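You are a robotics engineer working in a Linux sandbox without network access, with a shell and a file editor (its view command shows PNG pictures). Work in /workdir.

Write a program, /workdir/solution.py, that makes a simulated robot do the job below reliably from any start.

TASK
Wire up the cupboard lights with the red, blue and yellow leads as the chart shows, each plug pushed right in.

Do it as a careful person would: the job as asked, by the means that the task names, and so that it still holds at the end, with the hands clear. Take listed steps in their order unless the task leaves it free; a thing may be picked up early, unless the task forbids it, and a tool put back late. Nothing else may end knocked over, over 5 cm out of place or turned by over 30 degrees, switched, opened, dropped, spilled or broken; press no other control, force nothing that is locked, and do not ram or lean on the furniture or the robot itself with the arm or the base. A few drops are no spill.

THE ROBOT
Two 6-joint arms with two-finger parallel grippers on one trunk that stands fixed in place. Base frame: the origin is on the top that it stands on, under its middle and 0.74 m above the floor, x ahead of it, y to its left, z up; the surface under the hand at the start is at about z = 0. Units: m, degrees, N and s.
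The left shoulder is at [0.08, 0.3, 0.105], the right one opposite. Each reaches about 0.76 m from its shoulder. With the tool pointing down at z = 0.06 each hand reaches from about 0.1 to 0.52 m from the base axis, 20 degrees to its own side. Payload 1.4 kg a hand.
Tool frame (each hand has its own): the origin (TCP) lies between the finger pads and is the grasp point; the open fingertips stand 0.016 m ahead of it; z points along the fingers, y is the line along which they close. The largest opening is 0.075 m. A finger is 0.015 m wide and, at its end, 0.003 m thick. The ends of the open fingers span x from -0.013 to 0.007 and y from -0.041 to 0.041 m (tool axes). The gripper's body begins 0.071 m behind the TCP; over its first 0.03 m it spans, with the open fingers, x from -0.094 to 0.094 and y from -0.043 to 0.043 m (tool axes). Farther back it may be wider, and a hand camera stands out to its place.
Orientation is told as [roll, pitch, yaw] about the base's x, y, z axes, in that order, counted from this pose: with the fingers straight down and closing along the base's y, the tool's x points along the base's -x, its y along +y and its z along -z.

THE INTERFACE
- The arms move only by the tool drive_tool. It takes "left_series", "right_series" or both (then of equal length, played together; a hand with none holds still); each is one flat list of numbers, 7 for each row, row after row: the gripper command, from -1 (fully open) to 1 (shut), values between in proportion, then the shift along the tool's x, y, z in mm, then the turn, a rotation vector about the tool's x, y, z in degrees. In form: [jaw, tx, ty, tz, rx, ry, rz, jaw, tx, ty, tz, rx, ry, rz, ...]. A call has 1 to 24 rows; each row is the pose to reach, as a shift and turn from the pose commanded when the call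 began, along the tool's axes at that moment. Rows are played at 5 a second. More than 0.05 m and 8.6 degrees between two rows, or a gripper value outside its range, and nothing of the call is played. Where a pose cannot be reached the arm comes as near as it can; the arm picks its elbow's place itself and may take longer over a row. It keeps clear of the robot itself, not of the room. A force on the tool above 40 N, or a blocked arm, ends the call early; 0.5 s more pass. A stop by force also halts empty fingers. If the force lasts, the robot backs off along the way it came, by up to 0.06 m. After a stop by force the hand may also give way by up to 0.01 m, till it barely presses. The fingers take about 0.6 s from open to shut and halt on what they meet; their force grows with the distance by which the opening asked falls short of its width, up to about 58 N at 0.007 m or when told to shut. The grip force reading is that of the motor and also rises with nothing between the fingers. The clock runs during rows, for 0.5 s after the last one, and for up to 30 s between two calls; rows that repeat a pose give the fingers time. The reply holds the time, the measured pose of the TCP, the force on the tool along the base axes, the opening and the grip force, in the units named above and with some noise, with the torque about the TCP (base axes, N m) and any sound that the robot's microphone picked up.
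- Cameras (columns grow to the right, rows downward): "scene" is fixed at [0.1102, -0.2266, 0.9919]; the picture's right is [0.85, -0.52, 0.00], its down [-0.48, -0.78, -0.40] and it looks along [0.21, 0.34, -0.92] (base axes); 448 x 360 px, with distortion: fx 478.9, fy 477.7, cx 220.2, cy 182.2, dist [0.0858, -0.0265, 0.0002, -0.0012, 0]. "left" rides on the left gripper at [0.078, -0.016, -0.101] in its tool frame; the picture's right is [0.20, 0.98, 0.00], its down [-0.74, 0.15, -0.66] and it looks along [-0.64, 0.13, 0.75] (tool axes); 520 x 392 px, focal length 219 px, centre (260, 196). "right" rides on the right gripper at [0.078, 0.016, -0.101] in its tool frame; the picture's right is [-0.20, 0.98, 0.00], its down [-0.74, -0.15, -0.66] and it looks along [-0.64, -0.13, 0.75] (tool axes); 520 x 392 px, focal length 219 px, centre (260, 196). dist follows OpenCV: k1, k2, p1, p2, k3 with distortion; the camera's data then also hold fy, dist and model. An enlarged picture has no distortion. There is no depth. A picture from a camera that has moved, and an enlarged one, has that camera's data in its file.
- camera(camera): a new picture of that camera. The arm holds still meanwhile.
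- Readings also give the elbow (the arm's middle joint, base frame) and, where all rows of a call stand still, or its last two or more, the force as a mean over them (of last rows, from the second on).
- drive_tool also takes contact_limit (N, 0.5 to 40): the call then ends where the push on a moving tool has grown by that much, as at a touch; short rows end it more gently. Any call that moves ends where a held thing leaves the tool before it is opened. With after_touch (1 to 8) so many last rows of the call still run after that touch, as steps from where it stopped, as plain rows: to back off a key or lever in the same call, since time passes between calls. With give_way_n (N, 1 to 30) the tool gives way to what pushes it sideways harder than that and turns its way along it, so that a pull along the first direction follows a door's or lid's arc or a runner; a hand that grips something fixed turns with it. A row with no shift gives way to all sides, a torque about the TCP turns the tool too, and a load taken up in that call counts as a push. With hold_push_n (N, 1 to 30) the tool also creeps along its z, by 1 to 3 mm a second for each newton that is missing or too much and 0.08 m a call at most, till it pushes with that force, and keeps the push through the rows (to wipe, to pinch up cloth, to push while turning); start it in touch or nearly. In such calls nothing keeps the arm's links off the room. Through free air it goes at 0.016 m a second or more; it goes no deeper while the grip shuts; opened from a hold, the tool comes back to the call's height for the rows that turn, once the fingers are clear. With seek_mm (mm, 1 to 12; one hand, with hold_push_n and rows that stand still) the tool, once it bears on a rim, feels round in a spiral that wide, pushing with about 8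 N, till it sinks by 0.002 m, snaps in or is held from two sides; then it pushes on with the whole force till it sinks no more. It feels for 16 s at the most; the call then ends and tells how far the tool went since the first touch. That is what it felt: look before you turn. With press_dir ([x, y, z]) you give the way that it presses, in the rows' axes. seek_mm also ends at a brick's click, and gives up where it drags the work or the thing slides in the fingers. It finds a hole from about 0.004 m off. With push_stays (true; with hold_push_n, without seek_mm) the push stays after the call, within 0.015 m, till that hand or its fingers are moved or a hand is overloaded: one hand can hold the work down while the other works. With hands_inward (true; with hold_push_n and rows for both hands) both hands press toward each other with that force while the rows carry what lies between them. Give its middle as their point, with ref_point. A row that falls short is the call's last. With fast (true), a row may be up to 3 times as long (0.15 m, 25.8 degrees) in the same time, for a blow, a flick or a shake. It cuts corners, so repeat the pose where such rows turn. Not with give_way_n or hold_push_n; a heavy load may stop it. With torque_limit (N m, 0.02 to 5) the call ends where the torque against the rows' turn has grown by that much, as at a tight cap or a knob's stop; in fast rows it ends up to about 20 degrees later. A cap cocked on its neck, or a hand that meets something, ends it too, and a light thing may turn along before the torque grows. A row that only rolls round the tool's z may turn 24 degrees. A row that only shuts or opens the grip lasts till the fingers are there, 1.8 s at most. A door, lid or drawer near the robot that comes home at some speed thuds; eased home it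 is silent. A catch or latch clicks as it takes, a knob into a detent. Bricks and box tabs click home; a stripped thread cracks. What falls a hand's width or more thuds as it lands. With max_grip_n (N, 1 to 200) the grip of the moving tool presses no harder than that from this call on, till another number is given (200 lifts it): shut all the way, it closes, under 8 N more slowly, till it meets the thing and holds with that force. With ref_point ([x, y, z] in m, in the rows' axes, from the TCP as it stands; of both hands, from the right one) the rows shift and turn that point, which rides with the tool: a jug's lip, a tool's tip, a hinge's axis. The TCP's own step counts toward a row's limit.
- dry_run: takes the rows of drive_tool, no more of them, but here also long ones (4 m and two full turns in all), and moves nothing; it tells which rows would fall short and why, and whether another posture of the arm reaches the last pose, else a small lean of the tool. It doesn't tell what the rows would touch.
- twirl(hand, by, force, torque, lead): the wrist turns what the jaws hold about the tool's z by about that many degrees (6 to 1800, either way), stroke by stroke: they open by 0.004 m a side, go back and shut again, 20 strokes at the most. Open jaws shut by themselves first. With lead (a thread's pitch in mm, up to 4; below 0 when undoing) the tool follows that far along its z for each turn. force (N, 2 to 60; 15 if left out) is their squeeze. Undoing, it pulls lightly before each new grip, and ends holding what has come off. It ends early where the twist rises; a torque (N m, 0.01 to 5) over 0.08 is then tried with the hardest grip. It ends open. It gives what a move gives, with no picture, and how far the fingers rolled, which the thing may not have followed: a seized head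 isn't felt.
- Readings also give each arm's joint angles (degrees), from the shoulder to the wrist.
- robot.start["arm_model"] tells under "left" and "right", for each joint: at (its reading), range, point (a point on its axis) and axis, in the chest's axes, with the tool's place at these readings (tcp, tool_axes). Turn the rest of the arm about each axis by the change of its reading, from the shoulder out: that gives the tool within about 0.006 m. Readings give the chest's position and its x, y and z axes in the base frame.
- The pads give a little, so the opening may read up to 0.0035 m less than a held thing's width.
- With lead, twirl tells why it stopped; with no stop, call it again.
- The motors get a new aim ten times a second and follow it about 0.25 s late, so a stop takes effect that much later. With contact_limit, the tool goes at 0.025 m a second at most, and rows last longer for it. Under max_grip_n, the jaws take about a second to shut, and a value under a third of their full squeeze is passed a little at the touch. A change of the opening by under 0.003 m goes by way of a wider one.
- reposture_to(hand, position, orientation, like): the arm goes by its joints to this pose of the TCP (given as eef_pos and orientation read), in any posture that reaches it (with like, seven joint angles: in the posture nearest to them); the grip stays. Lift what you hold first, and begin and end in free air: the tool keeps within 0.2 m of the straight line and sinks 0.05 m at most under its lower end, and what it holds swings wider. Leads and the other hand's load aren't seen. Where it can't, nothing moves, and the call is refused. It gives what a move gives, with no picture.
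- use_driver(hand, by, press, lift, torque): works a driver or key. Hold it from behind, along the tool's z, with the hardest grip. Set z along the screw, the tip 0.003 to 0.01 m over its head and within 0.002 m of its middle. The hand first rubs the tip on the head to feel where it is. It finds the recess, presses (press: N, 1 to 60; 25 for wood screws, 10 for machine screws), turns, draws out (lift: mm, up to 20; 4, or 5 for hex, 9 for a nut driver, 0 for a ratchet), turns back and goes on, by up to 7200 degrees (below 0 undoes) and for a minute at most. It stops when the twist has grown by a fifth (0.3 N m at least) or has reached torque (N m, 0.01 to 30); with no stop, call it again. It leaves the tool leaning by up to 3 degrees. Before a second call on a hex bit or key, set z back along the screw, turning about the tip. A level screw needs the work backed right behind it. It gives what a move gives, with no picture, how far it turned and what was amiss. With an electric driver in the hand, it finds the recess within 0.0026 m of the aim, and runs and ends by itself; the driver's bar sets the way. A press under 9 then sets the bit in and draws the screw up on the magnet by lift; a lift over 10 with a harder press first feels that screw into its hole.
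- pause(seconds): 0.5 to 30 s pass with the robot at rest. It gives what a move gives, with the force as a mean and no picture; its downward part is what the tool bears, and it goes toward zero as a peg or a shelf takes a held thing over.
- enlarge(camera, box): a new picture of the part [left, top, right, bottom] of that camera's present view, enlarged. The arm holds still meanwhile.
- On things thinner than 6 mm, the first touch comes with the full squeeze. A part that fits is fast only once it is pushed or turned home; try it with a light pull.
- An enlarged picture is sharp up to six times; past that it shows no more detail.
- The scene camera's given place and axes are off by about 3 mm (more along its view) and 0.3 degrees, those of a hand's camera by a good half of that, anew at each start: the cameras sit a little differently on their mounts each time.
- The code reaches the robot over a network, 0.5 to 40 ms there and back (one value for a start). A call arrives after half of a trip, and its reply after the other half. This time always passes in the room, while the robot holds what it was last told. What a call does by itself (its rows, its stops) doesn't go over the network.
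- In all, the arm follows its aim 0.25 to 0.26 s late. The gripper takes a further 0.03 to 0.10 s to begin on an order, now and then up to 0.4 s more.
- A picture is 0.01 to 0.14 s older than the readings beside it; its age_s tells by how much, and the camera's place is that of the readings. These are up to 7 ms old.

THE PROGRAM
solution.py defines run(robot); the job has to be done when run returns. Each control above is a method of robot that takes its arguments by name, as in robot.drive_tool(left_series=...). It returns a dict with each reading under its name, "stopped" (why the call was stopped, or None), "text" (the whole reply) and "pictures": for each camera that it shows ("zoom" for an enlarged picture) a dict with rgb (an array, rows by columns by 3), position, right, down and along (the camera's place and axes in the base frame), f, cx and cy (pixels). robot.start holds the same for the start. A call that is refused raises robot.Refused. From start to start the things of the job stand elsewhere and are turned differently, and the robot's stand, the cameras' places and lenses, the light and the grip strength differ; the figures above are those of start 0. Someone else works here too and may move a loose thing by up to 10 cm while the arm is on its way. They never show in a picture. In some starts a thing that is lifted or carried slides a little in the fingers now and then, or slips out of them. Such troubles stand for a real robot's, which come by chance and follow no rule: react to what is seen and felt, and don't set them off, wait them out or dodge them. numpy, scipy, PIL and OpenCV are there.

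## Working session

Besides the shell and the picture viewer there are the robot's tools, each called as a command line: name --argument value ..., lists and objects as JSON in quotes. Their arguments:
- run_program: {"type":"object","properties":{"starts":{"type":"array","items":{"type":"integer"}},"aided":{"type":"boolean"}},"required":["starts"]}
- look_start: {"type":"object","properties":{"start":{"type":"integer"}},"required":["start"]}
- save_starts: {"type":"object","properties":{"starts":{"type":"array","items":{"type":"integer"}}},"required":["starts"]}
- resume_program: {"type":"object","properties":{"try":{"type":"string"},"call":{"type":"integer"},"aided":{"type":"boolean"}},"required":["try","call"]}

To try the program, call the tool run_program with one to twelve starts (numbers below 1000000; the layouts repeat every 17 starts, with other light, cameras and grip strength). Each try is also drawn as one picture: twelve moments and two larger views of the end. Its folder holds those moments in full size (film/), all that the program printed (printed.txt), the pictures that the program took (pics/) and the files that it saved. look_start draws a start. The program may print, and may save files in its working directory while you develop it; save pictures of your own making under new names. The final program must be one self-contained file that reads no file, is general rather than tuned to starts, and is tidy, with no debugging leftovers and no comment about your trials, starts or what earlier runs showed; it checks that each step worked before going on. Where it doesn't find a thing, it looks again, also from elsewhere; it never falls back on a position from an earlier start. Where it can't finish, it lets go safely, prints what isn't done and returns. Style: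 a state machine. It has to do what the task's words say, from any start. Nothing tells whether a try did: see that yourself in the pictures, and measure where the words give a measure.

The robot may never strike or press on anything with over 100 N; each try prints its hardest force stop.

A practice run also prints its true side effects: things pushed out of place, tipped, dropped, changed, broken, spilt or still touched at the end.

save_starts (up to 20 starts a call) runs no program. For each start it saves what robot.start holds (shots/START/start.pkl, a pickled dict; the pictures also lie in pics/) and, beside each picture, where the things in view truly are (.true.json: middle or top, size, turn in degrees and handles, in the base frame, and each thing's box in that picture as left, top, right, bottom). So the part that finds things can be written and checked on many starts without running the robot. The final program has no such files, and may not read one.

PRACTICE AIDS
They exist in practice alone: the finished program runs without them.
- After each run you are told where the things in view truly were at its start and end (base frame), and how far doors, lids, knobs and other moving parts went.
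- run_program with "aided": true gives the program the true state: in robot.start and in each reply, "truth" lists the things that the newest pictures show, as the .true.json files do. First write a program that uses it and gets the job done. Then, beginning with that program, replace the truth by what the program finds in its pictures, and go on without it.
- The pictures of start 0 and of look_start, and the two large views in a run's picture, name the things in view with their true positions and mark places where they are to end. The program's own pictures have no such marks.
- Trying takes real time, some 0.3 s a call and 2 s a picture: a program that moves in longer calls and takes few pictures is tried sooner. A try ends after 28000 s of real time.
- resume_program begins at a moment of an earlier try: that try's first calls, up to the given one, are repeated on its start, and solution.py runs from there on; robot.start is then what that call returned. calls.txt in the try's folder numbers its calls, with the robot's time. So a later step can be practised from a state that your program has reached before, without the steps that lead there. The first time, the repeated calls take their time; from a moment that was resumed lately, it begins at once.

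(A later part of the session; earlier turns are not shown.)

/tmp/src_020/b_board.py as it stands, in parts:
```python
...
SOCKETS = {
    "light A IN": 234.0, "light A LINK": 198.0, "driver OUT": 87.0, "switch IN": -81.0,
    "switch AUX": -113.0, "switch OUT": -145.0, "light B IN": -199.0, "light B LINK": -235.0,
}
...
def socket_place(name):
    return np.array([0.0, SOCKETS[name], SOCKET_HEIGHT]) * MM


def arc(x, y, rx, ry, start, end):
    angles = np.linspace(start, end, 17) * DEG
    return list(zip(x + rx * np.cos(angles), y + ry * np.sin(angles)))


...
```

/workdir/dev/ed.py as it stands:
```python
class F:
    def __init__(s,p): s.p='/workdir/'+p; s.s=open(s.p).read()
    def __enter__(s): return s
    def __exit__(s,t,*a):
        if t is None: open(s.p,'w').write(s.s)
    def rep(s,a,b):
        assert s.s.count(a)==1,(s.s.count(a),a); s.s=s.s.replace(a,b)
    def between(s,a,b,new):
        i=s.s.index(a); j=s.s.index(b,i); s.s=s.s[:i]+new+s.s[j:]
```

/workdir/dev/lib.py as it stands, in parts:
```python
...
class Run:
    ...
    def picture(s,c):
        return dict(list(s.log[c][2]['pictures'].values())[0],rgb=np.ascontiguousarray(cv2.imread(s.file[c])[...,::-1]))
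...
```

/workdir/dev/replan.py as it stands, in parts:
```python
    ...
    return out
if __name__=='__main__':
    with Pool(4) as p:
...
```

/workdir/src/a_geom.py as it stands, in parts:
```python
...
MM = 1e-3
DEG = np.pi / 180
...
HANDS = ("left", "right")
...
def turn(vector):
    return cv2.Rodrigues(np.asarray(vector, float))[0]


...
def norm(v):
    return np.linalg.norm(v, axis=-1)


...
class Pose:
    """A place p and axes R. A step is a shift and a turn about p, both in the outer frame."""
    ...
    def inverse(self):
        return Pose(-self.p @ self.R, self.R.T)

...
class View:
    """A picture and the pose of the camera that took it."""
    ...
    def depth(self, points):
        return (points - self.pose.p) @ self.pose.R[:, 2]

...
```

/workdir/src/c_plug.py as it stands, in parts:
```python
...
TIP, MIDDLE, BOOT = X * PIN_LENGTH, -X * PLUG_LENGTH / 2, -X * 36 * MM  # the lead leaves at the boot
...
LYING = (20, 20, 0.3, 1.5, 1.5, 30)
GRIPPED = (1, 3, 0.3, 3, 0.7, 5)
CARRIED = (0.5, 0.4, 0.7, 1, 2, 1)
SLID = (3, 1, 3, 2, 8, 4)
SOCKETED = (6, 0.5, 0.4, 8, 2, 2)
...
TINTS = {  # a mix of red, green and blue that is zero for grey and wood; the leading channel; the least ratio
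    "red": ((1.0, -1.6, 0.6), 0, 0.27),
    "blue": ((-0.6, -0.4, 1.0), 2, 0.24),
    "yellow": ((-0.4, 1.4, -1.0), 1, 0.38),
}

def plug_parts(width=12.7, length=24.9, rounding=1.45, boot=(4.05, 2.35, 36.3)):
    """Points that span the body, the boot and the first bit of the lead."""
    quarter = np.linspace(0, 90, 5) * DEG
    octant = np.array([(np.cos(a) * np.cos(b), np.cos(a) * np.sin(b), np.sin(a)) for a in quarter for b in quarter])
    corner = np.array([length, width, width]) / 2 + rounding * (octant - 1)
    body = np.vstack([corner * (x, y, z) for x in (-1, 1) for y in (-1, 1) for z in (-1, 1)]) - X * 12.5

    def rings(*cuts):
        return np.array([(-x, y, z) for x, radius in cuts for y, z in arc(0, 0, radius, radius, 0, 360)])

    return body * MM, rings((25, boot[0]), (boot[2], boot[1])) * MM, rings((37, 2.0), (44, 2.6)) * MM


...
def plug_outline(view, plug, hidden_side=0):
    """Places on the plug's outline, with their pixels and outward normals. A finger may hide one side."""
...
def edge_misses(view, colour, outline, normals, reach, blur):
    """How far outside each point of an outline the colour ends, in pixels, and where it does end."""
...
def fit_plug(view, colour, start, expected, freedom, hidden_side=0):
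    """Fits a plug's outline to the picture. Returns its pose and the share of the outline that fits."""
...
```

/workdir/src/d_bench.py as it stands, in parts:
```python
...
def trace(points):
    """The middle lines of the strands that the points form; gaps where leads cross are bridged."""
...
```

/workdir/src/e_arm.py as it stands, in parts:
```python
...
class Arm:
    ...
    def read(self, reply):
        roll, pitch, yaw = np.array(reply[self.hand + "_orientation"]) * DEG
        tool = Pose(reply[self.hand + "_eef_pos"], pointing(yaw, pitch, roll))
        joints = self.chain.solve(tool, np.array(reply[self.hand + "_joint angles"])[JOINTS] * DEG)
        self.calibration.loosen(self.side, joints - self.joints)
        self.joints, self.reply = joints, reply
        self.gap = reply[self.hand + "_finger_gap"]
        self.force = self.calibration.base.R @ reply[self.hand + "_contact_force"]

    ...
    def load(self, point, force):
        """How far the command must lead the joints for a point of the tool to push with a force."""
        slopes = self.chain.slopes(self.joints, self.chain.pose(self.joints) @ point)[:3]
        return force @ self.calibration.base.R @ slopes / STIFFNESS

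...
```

run_program --starts '[139,156,173,143,146,147]' --aided true

```text
start 139: the program ran to its end; ended at 422 s after 442 calls; force stops 0; side effects: none; picture: runs/023_start139/film.png
truly, at the start (base frame, m): red link lead middle [0.207, 0.022, 0.003]; red plug middle [0.246, 0.142, 0.007], turned -148.0 degrees; red plug middle [0.285, -0.079, 0.007], turned 147.0 degrees; blue link lead middle [0.269, 0.006, 0.003]; blue plug middle [0.313, 0.067, 0.007], turned -130.0 degrees; blue plug middle [0.335, -0.034, 0.007], turned 150.0 degrees; yellow link lead middle [0.194, 0.085, 0.002]; yellow plug middle [0.32, 0.318, 0.007], turned -149.0 degrees; yellow plug middle [0.253, -0.171, 0.007], turned 137.0 degrees; steel face plate middle [0.472, -0.297, 0.04], turned -92.0 degrees; orange cross screwdriver middle [0.341, 0.395, 0.093], turned 0.0 degrees; grid frame middle [0.297, -0.297, 0.04], turned -88.0 degrees; brown fuse carrier middle [0.457, -0.421, 0.016], turned -90.0 degrees; hinge screw middle [0.28, 0.395, 0.018], turned 0.0 degrees; red fuse carrier middle [0.457, -0.465, 0.016], turned -90.0 degrees; brown fuse carrier middle [0.513, -0.465, 0.016], turned -90.0 degrees
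truly, at the end (base frame, m): red link lead middle [0.291, 0.065, 0.025]; red plug middle [0.361, 0.151, 0.032], turned 161.0 degrees; red plug middle [0.362, -0.017, 0.031], turned 136.0 degrees; blue link lead middle [0.302, -0.108, 0.028]; blue plug middle [0.362, -0.081, 0.031], turned 145.0 degrees; blue plug middle [0.362, -0.135, 0.032], turned 153.0 degrees; yellow link lead middle [0.256, 0.064, 0.011]; yellow plug middle [0.362, 0.298, 0.032], turned -149.0 degrees; yellow plug middle [0.362, -0.171, 0.032], turned 148.0 degrees; orange cross screwdriver middle [0.341, 0.395, 0.093], turned 0.0 degrees; grid frame middle [0.297, -0.297, 0.04], turned -88.0 degrees; hinge screw middle [0.28, 0.395, 0.018], turned 0.0 degrees; steel face plate middle [0.472, -0.297, 0.04], turned -92.0 degrees; brown fuse carrier middle [0.457, -0.421, 0.016], turned -90.0 degrees; red fuse carrier middle [0.513, -0.421, 0.016], turned -90.0 degrees; red fuse carrier middle [0.457, -0.465, 0.016], turned -90.0 degrees
All six plugs are pushed right in.

start 156: the program ran to its end; ended at 398 s after 405 calls; force stops 0; side effects: none; picture: runs/023_start156/film.png
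truly, at the start (base frame, m): red link lead middle [0.207, 0.022, 0.003]; red plug middle [0.246, 0.142, 0.007], turned -148.0 degrees; red plug middle [0.285, -0.079, 0.007], turned 147.0 degrees; blue link lead middle [0.269, 0.006, 0.003]; blue plug middle [0.313, 0.067, 0.007], turned -130.0 degrees; blue plug middle [0.335, -0.034, 0.007], turned 150.0 degrees; yellow link lead middle [0.194, 0.085, 0.002]; yellow plug middle [0.32, 0.318, 0.007], turned -149.0 degrees; yellow plug middle [0.253, -0.171, 0.007], turned 137.0 degrees; steel face plate middle [0.472, -0.297, 0.04], turned -92.0 degrees; orange cross screwdriver middle [0.341, 0.395, 0.093], turned 0.0 degrees; grid frame middle [0.297, -0.297, 0.04], turned -88.0 degrees; brown fuse carrier middle [0.457, -0.421, 0.016], turned -90.0 degrees; red fuse carrier middle [0.513, -0.421, 0.016], turned -90.0 degrees; red fuse carrier middle [0.457, -0.465, 0.016], turned -90.0 degrees; brown fuse carrier middle [0.513, -0.465, 0.016], turned -90.0 degrees
truly, at the end (base frame, m): red link lead middle [0.292, 0.066, 0.026]; red plug middle [0.361, 0.151, 0.032], turned -156.0 degrees; red plug middle [0.362, -0.017, 0.032], turned 159.0 degrees; blue link lead middle [0.301, -0.108, 0.029]; blue plug middle [0.362, -0.081, 0.032], turned 140.0 degrees; blue plug middle [0.361, -0.135, 0.032], turned 163.0 degrees; yellow link lead middle [0.257, 0.064, 0.011]; yellow plug middle [0.362, 0.298, 0.032], turned -134.0 degrees; yellow plug middle [0.362, -0.171, 0.031], turned 138.0 degrees; orange cross screwdriver middle [0.341, 0.395, 0.093], turned 0.0 degrees; grid frame middle [0.297, -0.297, 0.04], turned -88.0 degrees; hinge screw middle [0.28, 0.395, 0.018], turned 0.0 degrees; steel face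 plate middle [0.472, -0.297, 0.04], turned -92.0 degrees; brown fuse carrier middle [0.457, -0.421, 0.016], turned -90.0 degrees; red fuse carrier middle [0.513, -0.421, 0.016], turned -90.0 degrees; red fuse carrier middle [0.457, -0.465, 0.016], turned -90.0 degrees
All six plugs are pushed right in.

start 173: the program ran to its end; ended at 402 s after 414 calls; force stops 0; side effects: none; picture: runs/023_start173/film.png
truly, at the start (base frame, m): red link lead middle [0.207, 0.022, 0.003]; red plug middle [0.246, 0.142, 0.007], turned -148.0 degrees; red plug middle [0.285, -0.079, 0.007], turned 147.0 degrees; blue link lead middle [0.269, 0.006, 0.003]; blue plug middle [0.313, 0.067, 0.007], turned -130.0 degrees; blue plug middle [0.335, -0.034, 0.007], turned 150.0 degrees; yellow link lead middle [0.194, 0.085, 0.002]; yellow plug middle [0.32, 0.318, 0.007], turned -149.0 degrees; yellow plug middle [0.253, -0.171, 0.007], turned 137.0 degrees; steel face plate middle [0.472, -0.297, 0.04], turned -92.0 degrees; orange cross screwdriver middle [0.341, 0.395, 0.093], turned 0.0 degrees; grid frame middle [0.297, -0.297, 0.04], turned -88.0 degrees; brown fuse carrier middle [0.457, -0.421, 0.016], turned -90.0 degrees; red fuse carrier middle [0.457, -0.465, 0.016], turned -90.0 degrees; brown fuse carrier middle [0.513, -0.465, 0.016], turned -90.0 degrees; white fuse module middle [0.302, -0.528, 0.018], turned -85.0 degrees
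truly, at the end (base frame, m): red link lead middle [0.292, 0.066, 0.026]; red plug middle [0.361, 0.151, 0.032], turned -154.0 degrees; red plug middle [0.362, -0.017, 0.031], turned 109.0 degrees; blue link lead middle [0.302, -0.108, 0.028]; blue plug middle [0.362, -0.081, 0.032], turned 154.0 degrees; blue plug middle [0.362, -0.135, 0.032], turned 137.0 degrees; yellow link lead middle [0.257, 0.064, 0.011]; yellow plug middle [0.362, 0.298, 0.031], turned -115.0 degrees; yellow plug middle [0.362, -0.171, 0.032], turned 119.0 degrees; orange cross screwdriver middle [0.341, 0.395, 0.093], turned 0.0 degrees; grid frame middle [0.297, -0.297, 0.04], turned -88.0 degrees; hinge screw middle [0.28, 0.395, 0.018], turned 0.0 degrees; steel face plate middle [0.472, -0.297, 0.04], turned -92.0 degrees; brown fuse carrier middle [0.457, -0.421, 0.016], turned -90.0 degrees; red fuse carrier middle [0.513, -0.421, 0.016], turned -90.0 degrees; red fuse carrier middle [0.457, -0.465, 0.016], turned -90.0 degrees
All six plugs are pushed right in.

start 143: the program ran to its end; ended at 433 s after 427 calls; force stops 0; side effects: none; picture: runs/023_start143/film.png
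truly, at the start (base frame, m): red link lead middle [0.216, 0.002, 0.003]; red plug middle [0.236, 0.127, 0.007], turned -169.0 degrees; red plug middle [0.309, -0.086, 0.007], turned 168.0 degrees; blue link lead middle [0.234, -0.099, 0.004]; blue plug middle [0.273, -0.035, 0.007], turned -159.0 degrees; blue plug middle [0.303, -0.134, 0.007], turned 95.0 degrees; yellow link lead middle [0.191, 0.07, 0.002]; yellow plug middle [0.276, 0.322, 0.007], turned -134.0 degrees; yellow plug middle [0.298, -0.171, 0.007], turned 157.0 degrees; steel face plate middle [0.472, -0.297, 0.04], turned -92.0 degrees; orange cross screwdriver middle [0.341, 0.395, 0.093], turned 0.0 degrees; grid frame middle [0.297, -0.297, 0.04], turned -88.0 degrees; brown fuse carrier middle [0.457, -0.421, 0.016], turned -90.0 degrees; red fuse carrier middle [0.457, -0.465, 0.016], turned -90.0 degrees; brown fuse carrier middle [0.513, -0.465, 0.016], turned -90.0 degrees; wiring chart middle [0.615, 0.087, 0.133], turned -93.0 degrees
truly, at the end (base frame, m): red link lead middle [0.292, 0.066, 0.026]; red plug middle [0.361, 0.151, 0.032], turned -145.0 degrees; red plug middle [0.361, -0.017, 0.032], turned 147.0 degrees; blue link lead middle [0.302, -0.108, 0.028]; blue plug middle [0.362, -0.081, 0.032], turned 152.0 degrees; blue plug middle [0.362, -0.135, 0.032], turned 152.0 degrees; yellow link lead middle [0.255, 0.063, 0.011]; yellow plug middle [0.361, 0.298, 0.032], turned -139.0 degrees; yellow plug middle [0.362, -0.171, 0.031], turned 111.0 degrees; orange cross screwdriver middle [0.341, 0.395, 0.093], turned 0.0 degrees; grid frame middle [0.297, -0.297, 0.04], turned -88.0 degrees; hinge screw middle [0.28, 0.395, 0.018], turned 0.0 degrees; steel face plate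 middle [0.472, -0.297, 0.04], turned -92.0 degrees; brown fuse carrier middle [0.457, -0.421, 0.016], turned -90.0 degrees; red fuse carrier middle [0.513, -0.421, 0.016], turned -90.0 degrees; red fuse carrier middle [0.457, -0.465, 0.016], turned -90.0 degrees
All six plugs are pushed right in.

start 146: the program ran to its end; ended at 394 s after 525 calls; force stops 0; side effects: none; picture: runs/023_start146/film.png
truly, at the start (base frame, m): red link lead middle [0.156, 0.136, 0.003]; red plug middle [0.236, 0.233, 0.007], turned -9.0 degrees; red plug middle [0.193, 0.013, 0.007], turned 133.0 degrees; blue link lead middle [0.226, -0.013, 0.003]; blue plug middle [0.283, 0.036, 0.007], turned -14.0 degrees; blue plug middle [0.282, -0.067, 0.007], turned 65.0 degrees; yellow link lead middle [0.219, 0.042, 0.004]; yellow plug middle [0.274, 0.289, 0.007], turned -9.0 degrees; yellow plug middle [0.293, -0.204, 0.007], turned 16.0 degrees; steel face plate middle [0.422, -0.297, 0.04], turned -92.0 degrees; brown fuse carrier middle [0.407, -0.421, 0.016], turned -90.0 degrees; grid frame middle [0.247, -0.297, 0.04], turned -88.0 degrees; red fuse carrier middle [0.463, -0.421, 0.016], turned -90.0 degrees; red fuse carrier middle [0.407, -0.465, 0.016], turned -90.0 degrees; wiring chart middle [0.567, 0.167, 0.133], turned -87.0 degrees; brown fuse carrier middle [0.463, -0.465, 0.016], turned -90.0 degrees
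truly, at the end (base frame, m): red link lead middle [0.243, 0.067, 0.022]; red plug middle [0.311, 0.151, 0.032], turned -141.0 degrees; red plug middle [0.311, -0.017, 0.032], turned 170.0 degrees; blue link lead middle [0.252, -0.108, 0.029]; blue plug middle [0.312, -0.081, 0.032], turned 174.0 degrees; blue plug middle [0.311, -0.135, 0.032], turned 178.0 degrees; yellow link lead middle [0.252, 0.06, 0.019]; yellow plug middle [0.311, 0.298, 0.032], turned -154.0 degrees; yellow plug middle [0.312, -0.171, 0.032], turned 126.0 degrees; orange cross screwdriver middle [0.291, 0.395, 0.093], turned 0.0 degrees; hinge screw middle [0.23, 0.395, 0.018], turned 0.0 degrees; grid frame middle [0.247, -0.297, 0.04], turned -88.0 degrees; steel face plate middle [0.422, -0.297, 0.04], turned -92.0 degrees; brown fuse carrier middle [0.407, -0.421, 0.016], turned -90.0 degrees; red fuse carrier middle [0.463, -0.421, 0.016], turned -90.0 degrees; red fuse carrier middle [0.407, -0.465, 0.016], turned -90.0 degrees
All six plugs are pushed right in.

start 147: the program ran to its end; ended at 377 s after 382 calls; force stops 0; side effects: none; picture: runs/023_start147/film.png
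truly, at the start (base frame, m): red link lead middle [0.225, 0.156, 0.003]; red plug middle [0.281, 0.269, 0.007], turned 62.0 degrees; red plug middle [0.289, 0.044, 0.007], turned -16.0 degrees; blue link lead middle [0.248, -0.088, 0.003]; blue plug middle [0.306, -0.04, 0.007], turned -24.0 degrees; blue plug middle [0.302, -0.143, 0.007], turned -7.0 degrees; yellow link lead middle [0.273, 0.048, 0.007]; yellow plug middle [0.35, 0.288, 0.007], turned 129.0 degrees; yellow plug middle [0.369, -0.205, 0.007], turned -34.0 degrees; steel face plate middle [0.472, -0.297, 0.04], turned -92.0 degrees; orange cross screwdriver middle [0.341, 0.395, 0.093], turned 0.0 degrees; grid frame middle [0.297, -0.297, 0.04], turned -88.0 degrees; brown fuse carrier middle [0.457, -0.421, 0.016], turned -90.0 degrees; red fuse carrier middle [0.457, -0.465, 0.016], turned -90.0 degrees; brown fuse carrier middle [0.513, -0.465, 0.016], turned -90.0 degrees; wiring chart middle [0.616, 0.096, 0.133], turned -101.0 degrees
truly, at the end (base frame, m): red link lead middle [0.292, 0.066, 0.025]; red plug middle [0.362, 0.151, 0.032], turned -141.0 degrees; red plug middle [0.361, -0.017, 0.032], turned 158.0 degrees; blue link lead middle [0.302, -0.108, 0.028]; blue plug middle [0.361, -0.081, 0.032], turned 162.0 degrees; blue plug middle [0.362, -0.135, 0.032], turned 152.0 degrees; yellow link lead middle [0.258, 0.071, 0.013]; yellow plug middle [0.361, 0.298, 0.032], turned -152.0 degrees; yellow plug middle [0.361, -0.171, 0.032], turned 164.0 degrees; orange cross screwdriver middle [0.341, 0.395, 0.093], turned 0.0 degrees; hinge screw middle [0.28, 0.395, 0.018], turned 0.0 degrees; grid frame middle [0.297, -0.297, 0.04], turned -88.0 degrees; steel face plate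 middle [0.472, -0.297, 0.04], turned -92.0 degrees; brown fuse carrier middle [0.457, -0.421, 0.016], turned -90.0 degrees; red fuse carrier middle [0.513, -0.421, 0.016], turned -90.0 degrees; red fuse carrier middle [0.457, -0.465, 0.016], turned -90.0 degrees
All six plugs are pushed right in.
```

```bash
cd /workdir; python3 dev/depth.py runs/023_*; python3 - <<'E'
exec(open('dev/lib.py').read())
import collections
for d in sorted(glob.glob('runs/023_*')):
    R=Run(d.split('/')[-1]); st={}
    for c,(n,k,o) in enumerate(R.log):
        for t in o.get('truth',[]):
            if 'plug' in t['name'] and t['centre'][2]>.025: st[(t['name'][:1],round(t['centre'][1],2))]=(t['centre'][0],t['centre'][2],t['tilt'])
    print(d,{k:v for k,v in st.items() if k in [('r',.15),('r',-.02),('b',-.08),('b',-.14),('b',-.13),('y',.3),('y',-.17)]})
E
grep -n "STATE PUSH" runs/023_start156/trace.txt | head -3; grep -B8 -A8 "STATE PUSH" runs/023_start156/trace.txt | sed -n 19,36p | cut -c1-170
```

```text
first pushes 36 hist {-3.8: 1, -0.1: 3, 0.0: 15, 0.1: 12, 0.2: 4, 0.3: 1}
steps Counter({6: 18, 7: 18}) snaps 35 blocked 0 max F 26.1
inspect {-0.3: 1, -0.2: 2, -0.1: 1, -0.0: 12, 0.1: 11, 0.2: 7, 0.3: 2}
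023_start139 179 red driver OUT left False 7 False False 25.7 6.3 -3.8 LET_GO
023_start139 207 red driver OUT left True 7 True False 24.5 10.8 0.2 LET_GO
[]
runs/023_start139 {('r', -0.02): (0.362, 0.031, 89), ('r', 0.15): (0.361, 0.032, 87), ('b', -0.08): (0.362, 0.031, 89), ('b', -0.14): (0.362, 0.032, 88), ('b', -0.13): (0.344, 0.03, 90), ('y', -0.17): (0.362, 0.032, 88), ('y', 0.3): (0.362, 0.032, 88)}
runs/023_start143 {('r', -0.02): (0.361, 0.032, 88), ('r', 0.15): (0.361, 0.032, 87), ('b', -0.08): (0.362, 0.032, 88), ('b', -0.14): (0.362, 0.032, 88), ('b', -0.13): (0.352, 0.031, 89), ('y', -0.17): (0.362, 0.031, 89), ('y', 0.3): (0.361, 0.032, 88)}
runs/023_start146 {('r', -0.02): (0.311, 0.032, 88), ('r', 0.15): (0.311, 0.032, 88), ('b', -0.08): (0.312, 0.032, 88), ('b', -0.14): (0.311, 0.032, 87), ('b', -0.13): (0.303, 0.032, 88), ('y', -0.17): (0.312, 0.032, 88), ('y', 0.3): (0.311, 0.032, 88)}
runs/023_start147 {('r', -0.02): (0.361, 0.032, 88), ('r', 0.15): (0.362, 0.032, 88), ('b', -0.08): (0.361, 0.032, 88), ('b', -0.14): (0.362, 0.032, 88), ('b', -0.13): (0.344, 0.032, 89), ('y', -0.17): (0.361, 0.032, 88), ('y', 0.3): (0.361, 0.032, 87)}
runs/023_start156 {('r', -0.02): (0.362, 0.032, 88), ('r', 0.15): (0.361, 0.032, 87), ('b', -0.08): (0.362, 0.032, 88), ('b', -0.14): (0.361, 0.032, 87), ('b', -0.13): (0.353, 0.032, 88), ('y', -0.17): (0.362, 0.031, 89), ('y', 0.3): (0.362, 0.032, 88)}
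runs/023_start173 {('r', -0.02): (0.362, 0.031, 89), ('r', 0.15): (0.361, 0.032, 87), ('b', -0.08): (0.362, 0.032, 88), ('b', -0.14): (0.362, 0.032, 88), ('b', -0.13): (0.35, 0.031, 89), ('y', -0.17): (0.362, 0.032, 88), ('y', 0.3): (0.362, 0.031, 89)}
145:108 STATE PUSH -> LET_GO
221:167 STATE PUSH -> LET_GO
289:220 STATE PUSH -> LET_GO
160     drive l [-18.8  86.   30.3] [ -1.5 -11.7   0.4] F [-14.4   1.5  -3.1] lag [ -1.7   0.   -2.9 -10.    5.   -0.9] gap 11.8   
161     view 6 l [-19.5  86.3  30.1] [ -1.4 -11.5   0.3] tip [ 5.9  0.4 -0.2] [ 0.1  0.  -0.1]
162     drive l [-17.6  86.5  30.6] [ -1.5 -11.7   0.4] F [-16.3   0.5  -3.2] lag [ -2.   -0.2  -3.4 -13.    6.5  -0.8] gap 11.8   
163     view 6 l [-18.8  86.1  30.3] [ -1.5 -11.5   0.3] tip [6.7 0.3 0. ] [-0.   0.1 -0.1]
164     drive l [-13.5  86.1  30.2] [ -1.7 -12.2   0.7] F [-20.8  -0.5  -4.9] lag [ -2.4  -0.6  -4.3 -17.2   9.   -0.9] gap 11.8 snap  
165     view 6 l [-15.1  86.   29.8] [ -1.7 -11.8   0.6] tip [10.3  0.3 -0.3] [-0.1 -0.3  0.2]
166     drive l [-13.7  86.1  30.4] [ -1.4 -11.6   0.5] F [-24.   -1.1  -3.6] lag [ -2.9  -0.4  -5.  -19.7   9.8  -1.1] gap 11.8   
167     view 6 l [-15.3  86.   30.2] [ -1.4 -11.2   0.4] tip [10.2  0.2 -0.2] [0.2 0.3 0. ]
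167 STATE PUSH -> LET_GO
168     drive l [-19.4  84.9  29.3] [ -1.5 -10.4   0.2] F [-3.7  1.2 -0.9] lag [-0.3 -0.  -0.2 -0.6  0.6 -0. ] gap 11.8   
169     drive l [-19.4  84.4  29.4] [ -1.6 -10.4   0.1] F [-1.3 -0.8 -0.2] lag [-0.3 -0.  -0.2 -0.7  0.7  0. ] gap 23.8   
170     drive l [-22.6  84.1  70.7] [ -1.5 -11.3   0.3] F [-0.2  0.6 -3.4] lag [ 0.5 -0.9 -0.5  0.7  0.4  0.7] gap 23.8   
171     view 8 l [-20.6  87.3  70.3] [ -1.2 -11.5   0.7] 
172     view 0 l [-20.6  87.3  70.3] [ -1.2 -11.5   0.7] 
172     locate [ 0.2 86.8 31.4] h-1 share 0.99 step [ 0.2 -0.2  0.4] [-3.7 -1.3 -0.5]
173     drive l [-20.7  87.   70.4] [ -1.2 -11.5   0.7] F [ 0.3  2.2 -2.4] lag [ 0.4 -0.8 -0.7  0.7  0.4  0.7] gap 23.8   
174     drive l [-19.6  86.  110. ] [ -1.1 -11.3   0.7] F [ 0.5  1.1 -2.3] lag [ 0.4 -1.3 -0.4  0.6  0.3  0.6] gap 23.8   
--
```

```bash
cd /workdir && cat > dev/tilt.py <<'E'
exec(open('dev/lib.py').read())
import re
for d in sys.argv[1:]:
    R=Run(d.split('/')[-1]); T=open(d+'/trace.txt').read().split('\n'); out=[]
    for l in T:
        w=l.split()
        if 'ERRAND' in l and len(w)>3: col=w[2]; name=' '.join(w[2:6]); seq=[]; on=False
        if l.endswith('-> AIM'): on=True
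        if l.endswith('-> PUSH'): seq.append('|'); on=True
        if 'STATE PUSH' in l: print(d[-8:],name[:22].ljust(22),' '.join(seq)); seq=[]; on=False
        if len(w)>2 and w[1]=='view' and 'tip' in l and on:
            c=int(w[0]); m=re.search(r'tip \[(.*?)\] \[(.*?)\]',l); pitch=float(m[2].split()[1])
            base=Pose(*R.N[c]['base']); ft=np.array(re.search(r'\[(.*?)\]',l)[1].split(),float)*MM
            ts=[t for k in (c,c-1,c-2) for t in R.log[k][2].get('truth',[]) if t['name']==col+' plug']
            if ts and R.log[c][0]=='camera':
                t=min(ts,key=lambda t:norm(base@np.array(t['centre'])-ft)//.005); seq.append('%+.0f/%+d'%(pitch,90-t['tilt']))
E
python3 dev/tilt.py runs/023_*
```

```text
start139 red switch IN right    -0/+0 +0/+1 -1/+0 -1/+0 -1/+0 -1/+0 | +0/+1 -0/+1 -0/+1 -0/+1 -0/+1 +0/+1
start139 red driver OUT left    -0/+2 -0/+2 -2/+2 -3/+2 -4/+2 -4/+2 | -0/+5 +0/+5 +0/+6 +0/+6 +0/+6 +0/+6 +0/+6
start139 red driver OUT left    | +0/+5 +0/+5 -0/+5 -0/+5 -0/+5 -1/+4 -0/+5
start139 blue switch OUT right  -1/+0 -0/+1 -0/+1 -1/+1 -1/+1 -1/+1 | -0/+1 +0/+2 +0/+2 -0/+2 -0/+1 -1/+1 +0/+2
start139 blue light B IN        +0/+1 -0/+0 -1/+0 -1/+0 -1/+0 -2/+0 | -0/+1 +0/+2 +0/+2 +0/+2 -0/+2 +0/+2
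start139 yellow light B LINK    -0/+0 -0/+1 -0/+1 -1/+1 -1/+1 -1/+1 | +0/+2 -0/+2 +0/+2 +0/+2 -0/+2 -0/+2 +0/+2
start139 yellow light A IN      +0/+1 -0/+0 -1/+0 -1/+1 -1/+0 -1/+0 | -0/+1 +0/+2 +0/+2 +0/+2 +0/+2 -1/+1 +0/+2
start143 red switch IN right    +0/+0 +0/+1 -2/+0 -2/+0 -3/+0 -3/+0 | -0/+3 +0/+3 -0/+3 -0/+3 -0/+3 -0/+3
start143 red driver OUT left    +0/+2 +0/+2 -1/+2 -1/+2 -2/+1 -1/+2 | -0/+3 -0/+3 +0/+3 +0/+3 -0/+3 +0/+3
start143 blue switch OUT right  -0/+1 -0/+1 -0/+1 -0/+1 -1/+1 -0/+2 | +0/+2 -0/+2 +0/+2 -0/+2 -0/+2 -0/+2
start143 blue light B IN        +0/+1 -0/+1 -1/+1 -1/+1 -1/+1 -1/+1 | -0/+1 -0/+2 -0/+2 +0/+3 +0/+3 -0/+2 +0/+2
start143 yellow light B LINK    -0/+1 -0/+1 -0/+1 -1/+0 -1/+0 -1/+1 | -0/+1 -0/+1 +0/+1 +0/+2 +0/+2 -1/+1 +0/+2
start143 yellow light A IN      +0/+1 +0/+1 -1/+1 -1/+1 -1/+1 -1/+1 | -0/+2 -0/+2 -0/+2 -0/+2 +0/+2 -0/+2 +1/+3
start146 red switch IN right    +0/+1 +0/+1 -2/+1 -2/+1 -2/+1 -2/+1 | -0/+2 -0/+3 +0/+3 +0/+3 -0/+2 +0/+3
start146 red driver OUT left    -1/+0 -0/+0 -2/+0 -2/+0 -2/+0 -2/+0 | -0/+2 -0/+2 -0/+2 -0/+2 -0/+2 +0/+3
start146 blue switch OUT right  +0/+1 +0/+1 -2/+0 -1/+1 -2/+1 -2/+0 | -0/+1 -0/+2 -0/+2 -0/+2 -1/+1 +0/+2
start146 blue light B IN        +0/+2 +0/+2 -1/+2 -1/+2 -1/+2 -0/+2 | -0/+2 -0/+2 -0/+2 +0/+3 -0/+2 +0/+3
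start146 yellow light B LINK    -0/+1 -0/+1 -0/+2 -0/+2 -1/+2 -0/+2 | +0/+2 -0/+2 -0/+2 +0/+2 -0/+2 +0/+2
start146 yellow light A IN      -0/+1 -0/+1 +0/+2 +0/+2 -0/+2 +0/+2 | +0/+2 -0/+2 -0/+2 -0/+2 +0/+3 -0/+2 +0/+3
start147 red switch IN right    -0/+2 -0/+2 -1/+2 -1/+1 -1/+1 -1/+1 | -0/+2 -0/+2 +0/+3 +0/+3 -0/+2 +0/+3
start147 red driver OUT left    -0/+0 -0/+0 -1/+0 -1/+1 -1/+1 -1/+1 | -0/+2 -0/+2 -0/+2 +0/+2 +0/+2 -0/+2 -0/+2
start147 blue switch OUT right  -1/+1 +0/+2 -1/+2 -0/+2 -1/+2 -1/+2 | +0/+3 +0/+3 +0/+3 -0/+3 -0/+2 +0/+3
start147 blue light B IN        -1/+0 -0/+1 -1/+1 -0/+1 -1/+1 -1/+1 | -0/+2 -0/+2 -0/+2 +0/+2 +0/+2 -0/+2 -0/+2
start147 yellow light B LINK    -0/+1 -0/+1 -0/+2 -0/+2 -0/+2 -0/+2 | -0/+2 +0/+3 +0/+3 +0/+3 -0/+2 -1/+2 +0/+3
start147 yellow light A IN      +0/+1 +0/+1 -1/+1 -1/+1 -1/+1 -1/+1 | +0/+3 -0/+3 -0/+3 -0/+3 -0/+2 +0/+3
start156 red switch IN right    +0/+0 +0/+0 -2/+0 -2/+0 -2/+0 -2/+0 | -0/+2 -0/+2 +0/+2 -0/+2 -0/+2 +0/+2
start156 red driver OUT left    -0/+2 -0/+2 -1/+2 -1/+2 -2/+2 -2/+2 | -0/+4 -0/+4 -0/+4 +0/+4 +0/+4 -0/+4 +0/+4
start156 blue switch OUT right  +0/+2 +0/+2 -0/+2 -0/+2 -1/+1 -1/+1 | -0/+2 +0/+2 +0/+2 +0/+2 -0/+2 +0/+2
start156 blue light B IN        -1/+1 +0/+2 -1/+2 -1/+2 -1/+1 -1/+2 | -0/+2 -0/+2 +0/+3 +0/+3 -0/+2 +0/+3
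start156 yellow light B LINK    -1/+0 +0/+1 +0/+1 +0/+1 -0/+1 +0/+1 | +0/+1 +0/+1 -0/+1 +0/+1 +0/+1 -1/+1 +0/+1
start156 yellow light A IN      +1/+1 -0/+0 -1/+0 -1/+0 -2/+0 -2/+0 | +0/+2 +0/+3 +0/+2 +0/+2 +0/+2 -1/+1 +0/+2
start173 red switch IN right    -0/+1 -0/+1 -0/+1 -0/+1 -0/+1 -0/+1 | -0/+2 -0/+2 -0/+2 +0/+2 -0/+1 +0/+2
start173 red driver OUT left    -0/+2 -0/+2 -2/+2 -2/+2 -2/+2 -2/+2 | -0/+4 +0/+4 +0/+4 +0/+4 +0/+4 -0/+3 +0/+4
start173 blue switch OUT right  -0/+0 -0/+1 -1/+1 -1/+1 -1/+1 -1/+1 | -0/+1 +0/+2 +0/+2 +0/+2 -0/+2 +0/+2
start173 blue light B IN        -0/+0 +0/+1 -0/+1 -0/+1 -1/+1 -1/+1 | -0/+1 -0/+2 +0/+2 +0/+2 +0/+2 -0/+1 +0/+2
start173 yellow light B LINK    -1/-1 -0/-1 -2/+0 -2/+0 -2/+0 -2/+0 | +0/+2 +0/+2 -0/+2 +0/+2 -0/+2 -0/+1 +0/+2
start173 yellow light A IN      +0/+1 -0/+0 -1/+0 -1/+0 -2/+0 -1/+0 | -0/+1 -0/+2 +0/+2 +0/+2 +0/+2 -0/+1 -0/+1
```

```bash
cd /workdir && cat > dev/pitchset.py <<'E'
# collects zoom views with the true pitch of the plug in them
exec(open('dev/lib.py').read())
out=[]
for d in sys.argv[1:]:
    R=Run(d.split('/')[-1])
    for c,n in R.N.items():
        if R.log[c][0]!='enlarge' or 'plug' not in n: continue
        p=Pose(*n['plug']); base=Pose(*n['base'])
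        ts=[t for k in (c,c-1,c-2) for t in R.log[k][2].get('truth',[]) if t['name']==n['colour']+' plug']
        ts=[t for t in ts if norm(base@np.array(t['centre'])-p@(-X*.014))<.005]
        if not ts: continue
        gap=R.log[c-1][2].get(n['hand']+'_finger_gap') or R.log[c-2][2].get(n['hand']+'_finger_gap')
        kind='seated' if gap>.016 else 'held' if p.p[2]>.02 else 'gripped'
        out.append(dict(run=d,c=c,pic=R.picture(c),pose=n['pose'],plug=n['plug'],colour=n['colour'],kind=kind,side=0 if kind=='seated' else -(1-2*HANDS.index(n['hand'])),true=90-ts[0]['tilt']))
pickle.dump(out,open('/tmp/pitchset.pkl','wb')); print(Counter(o['kind'] for o in out))
E
python3 dev/pitchset.py runs/022_* runs/023_* runs/020_start10[2357] && cat > dev/pitchres.py <<'E'
exec(open('dev/lib.py').read())
S=pickle.load(open('/tmp/pitchset.pkl','rb'))
def at_pitch(p,deg):
    cur=np.arcsin(-p.R[2,0]); mid=p@MIDDLE; R=turn(np.cross(Z,p.R[:,0])*(deg*DEG-cur))@p.R
    return Pose(mid-R@MIDDLE,R)
def zone(q):
    x,y,z=q/MM
    if x>-2: return 'front'
    if x>-23: return 'side'
    if x>-25.5 and max(abs(y),abs(z))>4.6: return 'rear bottom' if z<-4.5 and abs(y)<5.5 else 'rear side'
    return 'boot side' if x>-35.5 else 'boot end'
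if __name__=='__main__':
  for kind in ('seated','held','gripped'):
    for col in TINTS:
        acc={}
        for o in S:
            if o['kind']!=kind or o['colour']!=col: continue
            v=View(o['pic'],Pose(*o['pose'])); p=at_pitch(Pose(*o['plug']),o['true'])
            p,sh=fit_plug(v,col,p,p,np.array((3,3,.2,5,.01,3)),o['side'])
            pl,ol,n=plug_outline(v,p,o['side']); sc=v.f/v.depth(p.p)*MM
            m,met=edge_misses(v,col,ol,n,max(1*sc,2),max(.4*sc,2)); z=np.array([zone(q) for q in p.inverse()@pl])
            for k in set(z):
                if (met&(z==k)).sum()>1: acc.setdefault(k,[]).append((np.median(m[met&(z==k)])/sc,(z==k).sum(),(met&(z==k)).sum()))
        print(kind,col,'; '.join('%s %+.2f±%.2f n%d/%d'%(k,np.mean([a[0] for a in acc[k]]),np.std([a[0] for a in acc[k]]),np.mean([a[2] for a in acc[k]]),np.mean([a[1] for a in acc[k]])) for k in sorted(acc)))
E
python3 dev/pitchres.py
```

```text
Traceback (most recent call last):
  File "/workdir/dev/pitchset.py", line 13, in <module>
    kind='seated' if gap>.016 else 'held' if p.p[2]>.02 else 'gripped'
                     ^^^^^^^^
TypeError: '>' not supported between instances of 'NoneType' and 'float'
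python3.13: can't open file '/workdir/dev/pitchres.py': [Errno 2] No such file or directory
```

```bash
cd /workdir && sed -i "s/        gap=.*/        gap=next(R.log[k][2][n['hand']+'_finger_gap'] for k in range(c,0,-1) if R.log[k][0]=='drive_tool' and n['hand']+'_finger_gap' in R.log[k][2])/" dev/pitchset.py && python3 dev/pitchset.py runs/022_* runs/023_* ; cat > dev/pitchres.py <<'E'
exec(open('dev/lib.py').read())
S=pickle.load(open('/tmp/pitchset.pkl','rb'))
def at_pitch(p,deg):
    cur=np.arcsin(-p.R[2,0]); mid=p@MIDDLE; R=turn(np.cross(Z,p.R[:,0])*(deg*DEG-cur))@p.R
    return Pose(mid-R@MIDDLE,R)
def zone(q):
    x,y,z=q/MM
    if x>-2: return 'front'
    if x>-23: return 'side'
    if x>-25.5 and max(abs(y),abs(z))>4.6: return 'rear bottom' if z<-4.5 and abs(y)<5.5 else 'rear side'
    return 'boot side' if x>-35.5 else 'boot end'
if __name__=='__main__':
  for kind in ('seated','held','gripped'):
    for col in TINTS:
        acc={}
        for o in S:
            if o['kind']!=kind or o['colour']!=col: continue
            v=View(o['pic'],Pose(*o['pose'])); p=at_pitch(Pose(*o['plug']),o['true'])
            p,sh=fit_plug(v,col,p,p,np.array((3,3,.2,5,.01,3)),o['side'])
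            pl,ol,n=plug_outline(v,p,o['side']); sc=v.f/v.depth(p.p)*MM
            m,met=edge_misses(v,col,ol,n,max(1*sc,2),max(.4*sc,2)); z=np.array([zone(q) for q in p.inverse()@pl])
            for k in set(z):
                if (met&(z==k)).sum()>1: acc.setdefault(k,[]).append((np.median(m[met&(z==k)])/sc,(z==k).sum(),(met&(z==k)).sum()))
        print(kind,col,'; '.join('%s %+.2f±%.2f n%d/%d'%(k,np.mean([a[0] for a in acc[k]]),np.std([a[0] for a in acc[k]]),np.mean([a[2] for a in acc[k]]),np.mean([a[1] for a in acc[k]])) for k in sorted(acc)))
E
python3 dev/pitchres.py
```

```text
Counter({'seated': 5, 'gripped': 4, 'held': 4})
seated red boot end +0.30±0.04 n2/2; boot side +0.28±0.06 n18/18; front +0.09±0.00 n37/37; rear bottom +0.75±0.01 n5/5; rear side +0.15±0.01 n21/21; side +0.02±0.00 n54/54
seated blue boot end +0.20±0.00 n2/2; boot side +0.34±0.00 n20/20; front +0.07±0.00 n37/37; rear bottom +0.57±0.00 n5/5; rear side +0.15±0.00 n20/20; side +0.01±0.00 n56/56
seated yellow boot end +0.03±0.01 n2/2; boot side +0.15±0.02 n20/20; front +0.07±0.00 n36/36; rear bottom +0.44±0.01 n5/5; rear side +0.04±0.04 n20/20; side +0.04±0.00 n56/56
held red boot end +0.23±0.00 n2/2; boot side +0.01±0.00 n13/13; front +0.39±0.01 n17/17; rear bottom +0.22±0.00 n6/6; rear side -0.02±0.02 n22/22; side +0.05±0.00 n23/23
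held blue 
held yellow boot end +0.23±0.02 n2/2; boot side -0.01±0.01 n13/13; front +0.06±0.01 n15/17; rear bottom +0.41±0.05 n6/6; rear side -0.00±0.01 n22/22; side +0.04±0.01 n20/23
gripped red 
gripped blue boot end +0.09±0.00 n3/3; boot side +0.09±0.00 n14/14; front +0.21±0.00 n17/17; rear bottom +0.09±0.00 n7/7; rear side +0.10±0.00 n21/22; side +0.01±0.00 n15/23
gripped yellow boot end +0.20±0.04 n2/2; boot side +0.08±0.07 n13/13; front +0.14±0.05 n17/17; rear bottom +0.14±0.15 n6/6; rear side -0.02±0.01 n24/26; side +0.03±0.03 n16/22
```

```bash
cd /workdir && sed -i "s/<.005\]/<.018]/" dev/pitchset.py && python3 dev/pitchset.py runs/022_* runs/023_* && python3 dev/pitchres.py
```

```text
Counter({'held': 73, 'seated': 72, 'gripped': 43})
seated red boot end +0.16±0.09 n2/2; boot side +0.30±0.10 n18/19; front +0.08±0.03 n37/37; rear bottom +0.65±0.18 n5/5; rear side +0.15±0.03 n20/20; side +0.02±0.01 n54/54
seated blue boot end +0.18±0.08 n2/2; boot side +0.29±0.06 n19/19; front +0.08±0.01 n37/37; rear bottom +0.51±0.07 n5/5; rear side +0.15±0.02 n20/20; side +0.00±0.01 n54/55
seated yellow boot end +0.06±0.12 n2/2; boot side +0.17±0.06 n19/19; front +0.08±0.03 n36/37; rear bottom +0.43±0.08 n5/5; rear side +0.08±0.04 n20/20; side +0.02±0.01 n51/55
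held red boot end +0.13±0.07 n2/2; boot side +0.10±0.08 n13/13; front +0.40±0.29 n17/17; rear bottom +0.10±0.12 n6/6; rear side +0.01±0.11 n21/22; side +0.00±0.04 n17/23
held blue boot end +0.18±0.13 n2/2; boot side +0.08±0.05 n13/13; front +0.17±0.09 n16/16; rear bottom +0.18±0.13 n6/6; rear side -0.20±0.26 n20/22; side -0.02±0.10 n14/22
held yellow boot end +0.12±0.13 n2/2; boot side +0.05±0.05 n13/13; front +0.13±0.08 n15/17; rear bottom +0.18±0.18 n6/6; rear side -0.04±0.10 n22/24; side +0.00±0.04 n20/23
gripped red boot end +0.11±0.09 n2/2; boot side +0.13±0.10 n13/13; front +0.37±0.27 n17/17; rear bottom +0.11±0.11 n6/6; rear side -0.06±0.22 n22/24; side +0.02±0.02 n18/23
gripped blue boot end +0.14±0.09 n2/2; boot side +0.10±0.05 n13/13; front +0.21±0.08 n17/17; rear bottom +0.15±0.11 n6/6; rear side -0.04±0.27 n20/21; side -0.01±0.06 n15/23
gripped yellow boot end +0.13±0.13 n2/2; boot side +0.07±0.06 n13/13; front +0.13±0.06 n13/17; rear bottom +0.16±0.21 n6/6; rear side -0.06±0.17 n22/24; side -0.02±0.05 n19/23
```

```bash
cd /workdir && cat > dev/pitchfit.py <<'E'
exec(open('dev/pitchres.py').read().split("if __name__")[0])
from multiprocessing import Pool
def parts(size,rounding,boot):
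    quarter = np.linspace(0, 90, 5) * DEG
    octant = np.array([(np.cos(a) * np.cos(b), np.cos(a) * np.sin(b), np.sin(a)) for a in quarter for b in quarter])
    corner = np.array(size) / 2 + rounding * (octant - 1)
    body = np.vstack([corner * (x, y, z) for x in (-1, 1) for y in (-1, 1) for z in (-1, 1)]) - X * 12.5
    rings=lambda *cuts: np.array([(-x, y, z) for x, radius in cuts for y, z in arc(0, 0, radius, radius, 0, 360)])
    return body * MM, rings((25, boot[0]), (boot[2], boot[1])) * MM, rings((37, 2.0), (44, 2.6)) * MM
def work(m):
    global PLUG_PARTS
    PLUG_PARTS=parts(*m); r={}
    for o in S:
        v=View(o['pic'],Pose(*o['pose'])); p=Pose(*o['plug']); col=o['colour']
        if o['kind']=='seated':
            if p.p[0]<-.3*MM: continue
            home=Pose(min((socket_place(n) for n in SOCKETS),key=lambda s:norm(s-p.p)))
            q,sh=fit_plug(v,col,p,home,SOCKETED); r.setdefault('x',[]).append(q.p[0]/MM); r.setdefault('z',[]).append(q.p[2]/MM-31)
            r.setdefault('seated pitch err',[]).append(np.arcsin(-q.R[2,0])/DEG-o['true']); r.setdefault('sh',[]).append(sh)
        elif o['kind']=='held':
            t=at_pitch(p,o['true']); q,sh=fit_plug(v,col,t,t,SLID,o['side'])
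            r.setdefault('slid err '+col[0],[]).append(np.arcsin(-q.R[2,0])/DEG-o['true']); r.setdefault('hsh',[]).append(sh)
    return '%s  %s'%(m,'; '.join('%s %+.2f±%.2f'%(k,np.mean(a),np.std(a)) for k,a in sorted(r.items())))
ms=[((24.9,12.7,12.7),1.45,(4.05,2.35,36.3)),((25,12.7,13),1.3,(4.05,2.35,36.3)),((25,12.7,13),1.3,(4.2,2.45,36.5)),((25.2,12.7,12.9),1.45,(4.2,2.45,36.5)),((25,12.8,12.8),1.2,(4.2,2.45,36.5)),((25,12.9,12.9),1.3,(4.2,2.45,36.5)),((25.2,12.7,12.7),1.2,(4.2,2.45,36.5)),((25,12.7,12.7),1.0,(4.2,2.45,36.5))]
with Pool(4) as p:
    for l in p.imap(work,ms): print(l)
E
time python3 dev/pitchfit.py
```

```text
((24.9, 12.7, 12.7), 1.45, (4.05, 2.35, 36.3))  hsh +0.86±0.11; seated pitch err -3.09±0.60; sh +0.97±0.05; slid err b -3.05±0.62; slid err r -3.27±1.17; slid err y -2.91±0.97; x +0.10±0.09; z +0.34±0.04
((25, 12.7, 13), 1.3, (4.05, 2.35, 36.3))  hsh +0.87±0.11; seated pitch err -1.59±0.63; sh +0.97±0.05; slid err b -1.40±0.45; slid err r -1.96±1.14; slid err y -1.51±0.74; x +0.03±0.07; z +0.02±0.04
((25, 12.7, 13), 1.3, (4.2, 2.45, 36.5))  hsh +0.87±0.11; seated pitch err -0.63±0.59; sh +0.97±0.05; slid err b -0.71±0.49; slid err r -1.52±1.32; slid err y -1.05±0.97; x -0.03±0.07; z -0.02±0.04
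((25.2, 12.7, 12.9), 1.45, (4.2, 2.45, 36.5))  hsh +0.87±0.11; seated pitch err -0.79±0.61; sh +0.97±0.05; slid err b -0.79±0.60; slid err r -1.49±1.37; slid err y -1.09±0.97; x -0.06±0.07; z +0.05±0.03
((25, 12.8, 12.8), 1.2, (4.2, 2.45, 36.5))  hsh +0.86±0.11; seated pitch err -0.75±0.59; sh +0.97±0.05; slid err b -1.37±0.46; slid err r -2.02±1.22; slid err y -1.60±0.85; x +0.09±0.07; z -0.10±0.05
((25, 12.9, 12.9), 1.3, (4.2, 2.45, 36.5))  hsh +0.86±0.11; seated pitch err -0.85±0.57; sh +0.97±0.05; slid err b -1.59±0.45; slid err r -2.14±1.19; slid err y -1.80±0.87; x +0.18±0.06; z -0.17±0.05
((25.2, 12.7, 12.7), 1.2, (4.2, 2.45, 36.5))  hsh +0.86±0.11; seated pitch err -0.42±0.59; sh +0.97±0.05; slid err b -0.98±0.53; slid err r -1.69±1.25; slid err y -1.25±0.87; x -0.03±0.07; z -0.05±0.04
((25, 12.7, 12.7), 1.0, (4.2, 2.45, 36.5))  hsh +0.86±0.11; seated pitch err -0.41±0.59; sh +0.97±0.05; slid err b -0.96±0.57; slid err r -1.75±1.33; slid err y -1.23±0.82; x -0.00±0.07; z -0.09±0.05
real	0m10.734s
user	0m19.008s
sys	0m0.974s
```

```bash
cd /workdir && python3 - <<'E'
exec(open('/workdir/dev/ed.py').read())
with F('src/c_plug.py') as f:
    f.rep('''def plug_parts(width=12.7, length=24.9, rounding=1.45, boot=(4.05, 2.35, 36.3)):''','''def plug_parts(size=(25.0, 12.7, 13.0), rounding=1.3, boot=(4.2, 2.45, 36.5)):''')
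    f.rep('''np.array([length, width, width]) / 2''','''np.array(size) / 2''')
    f.rep('''GRIPPED = (1, 3, 0.3, 3, 0.7, 5)''','''GRIPPED = (1, 3, 0.3, 3, 0.5, 5)''')
    f.rep('''CARRIED = (0.5, 0.4, 0.7, 1, 2, 1)''','''CARRIED = (0.5, 0.4, 0.7, 1, 0.8, 1)''')
E
./mk.sh; cat dev/faults.py
```

```text
_rng = []
def _chance(job, p):
    if not _rng: _rng.append(np.random.default_rng(int(job.robot.start['pictures']['left']['rgb'].sum())))
    return _rng[0].random() < p
def _drop(job, what):
    arm = job.errand.arm; _t('  ERRAND FAULT drop', what); job.tries['drops'] += 1
    arm.grip(22 * MM); arm.grip(0); raise Hindered
_carry, _aim, _take, _lay = Job.carry, Job.aim, Job.take_plug, Job.lay_plug
def _fcarry(job):
    e, arm = job.errand, job.errand.arm
    if _chance(job, .25) and job.tries['drops'] < 3:
        up = arm.pose.shifted(Z * 35 * MM); goal = job.tip_at(-32 * MM, 15 * MM)
        arm.move(up, up.stepped(up.step_to(goal) * _rng[0].uniform(.2, 1)), stride=14 * MM); _drop(job, 'carry')
    return _carry(job)
def _faim(job):
    e = job.errand
    if _chance(job, .15) and job.tries['drops'] < 3:
        e.arm.move(job.tip_at(-_rng[0].uniform(3, 20) * MM)); _drop(job, 'aim')
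    if _chance(job, .3):
        s = _rng[0].uniform(-1, 1, 6) * np.array([3 * MM, 0, 3 * MM, 0, 8 * DEG, 2 * DEG]); _t('  ERRAND FAULT slide', s[:3] / MM, s[3:] / DEG)
        e.held = e.held @ Pose(-X * 17 * MM + s[:3], turn(s[3:])) @ Pose(X * 17 * MM)
    return _aim(job)
def _ftake(job):
    e = job.errand
    if _chance(job, .1):
        d = _rng[0].uniform(8, 40) * MM * _rng[0].choice([-1, 1]); _t('  ERRAND FAULT moved', d / MM); e.plug = e.plug.shifted(Y * d)
    return _take(job)
def _flay(job):
    e, arm = job.errand, job.errand.arm
    if _chance(job, .15) and job.tries['drops'] < 3 and e.held:
        up = arm.pose.shifted(Z * 43 * MM); goal = e.laid_at(e.spot).shifted(Z * 43 * MM)
        arm.move(up, up.stepped(up.step_to(goal) * _rng[0].uniform(.2, 1)), stride=14 * MM); _drop(job, 'lay')
    return _lay(job)
Job.carry, Job.aim, Job.take_plug, Job.lay_plug = _fcarry, _faim, _ftake, _flay
```

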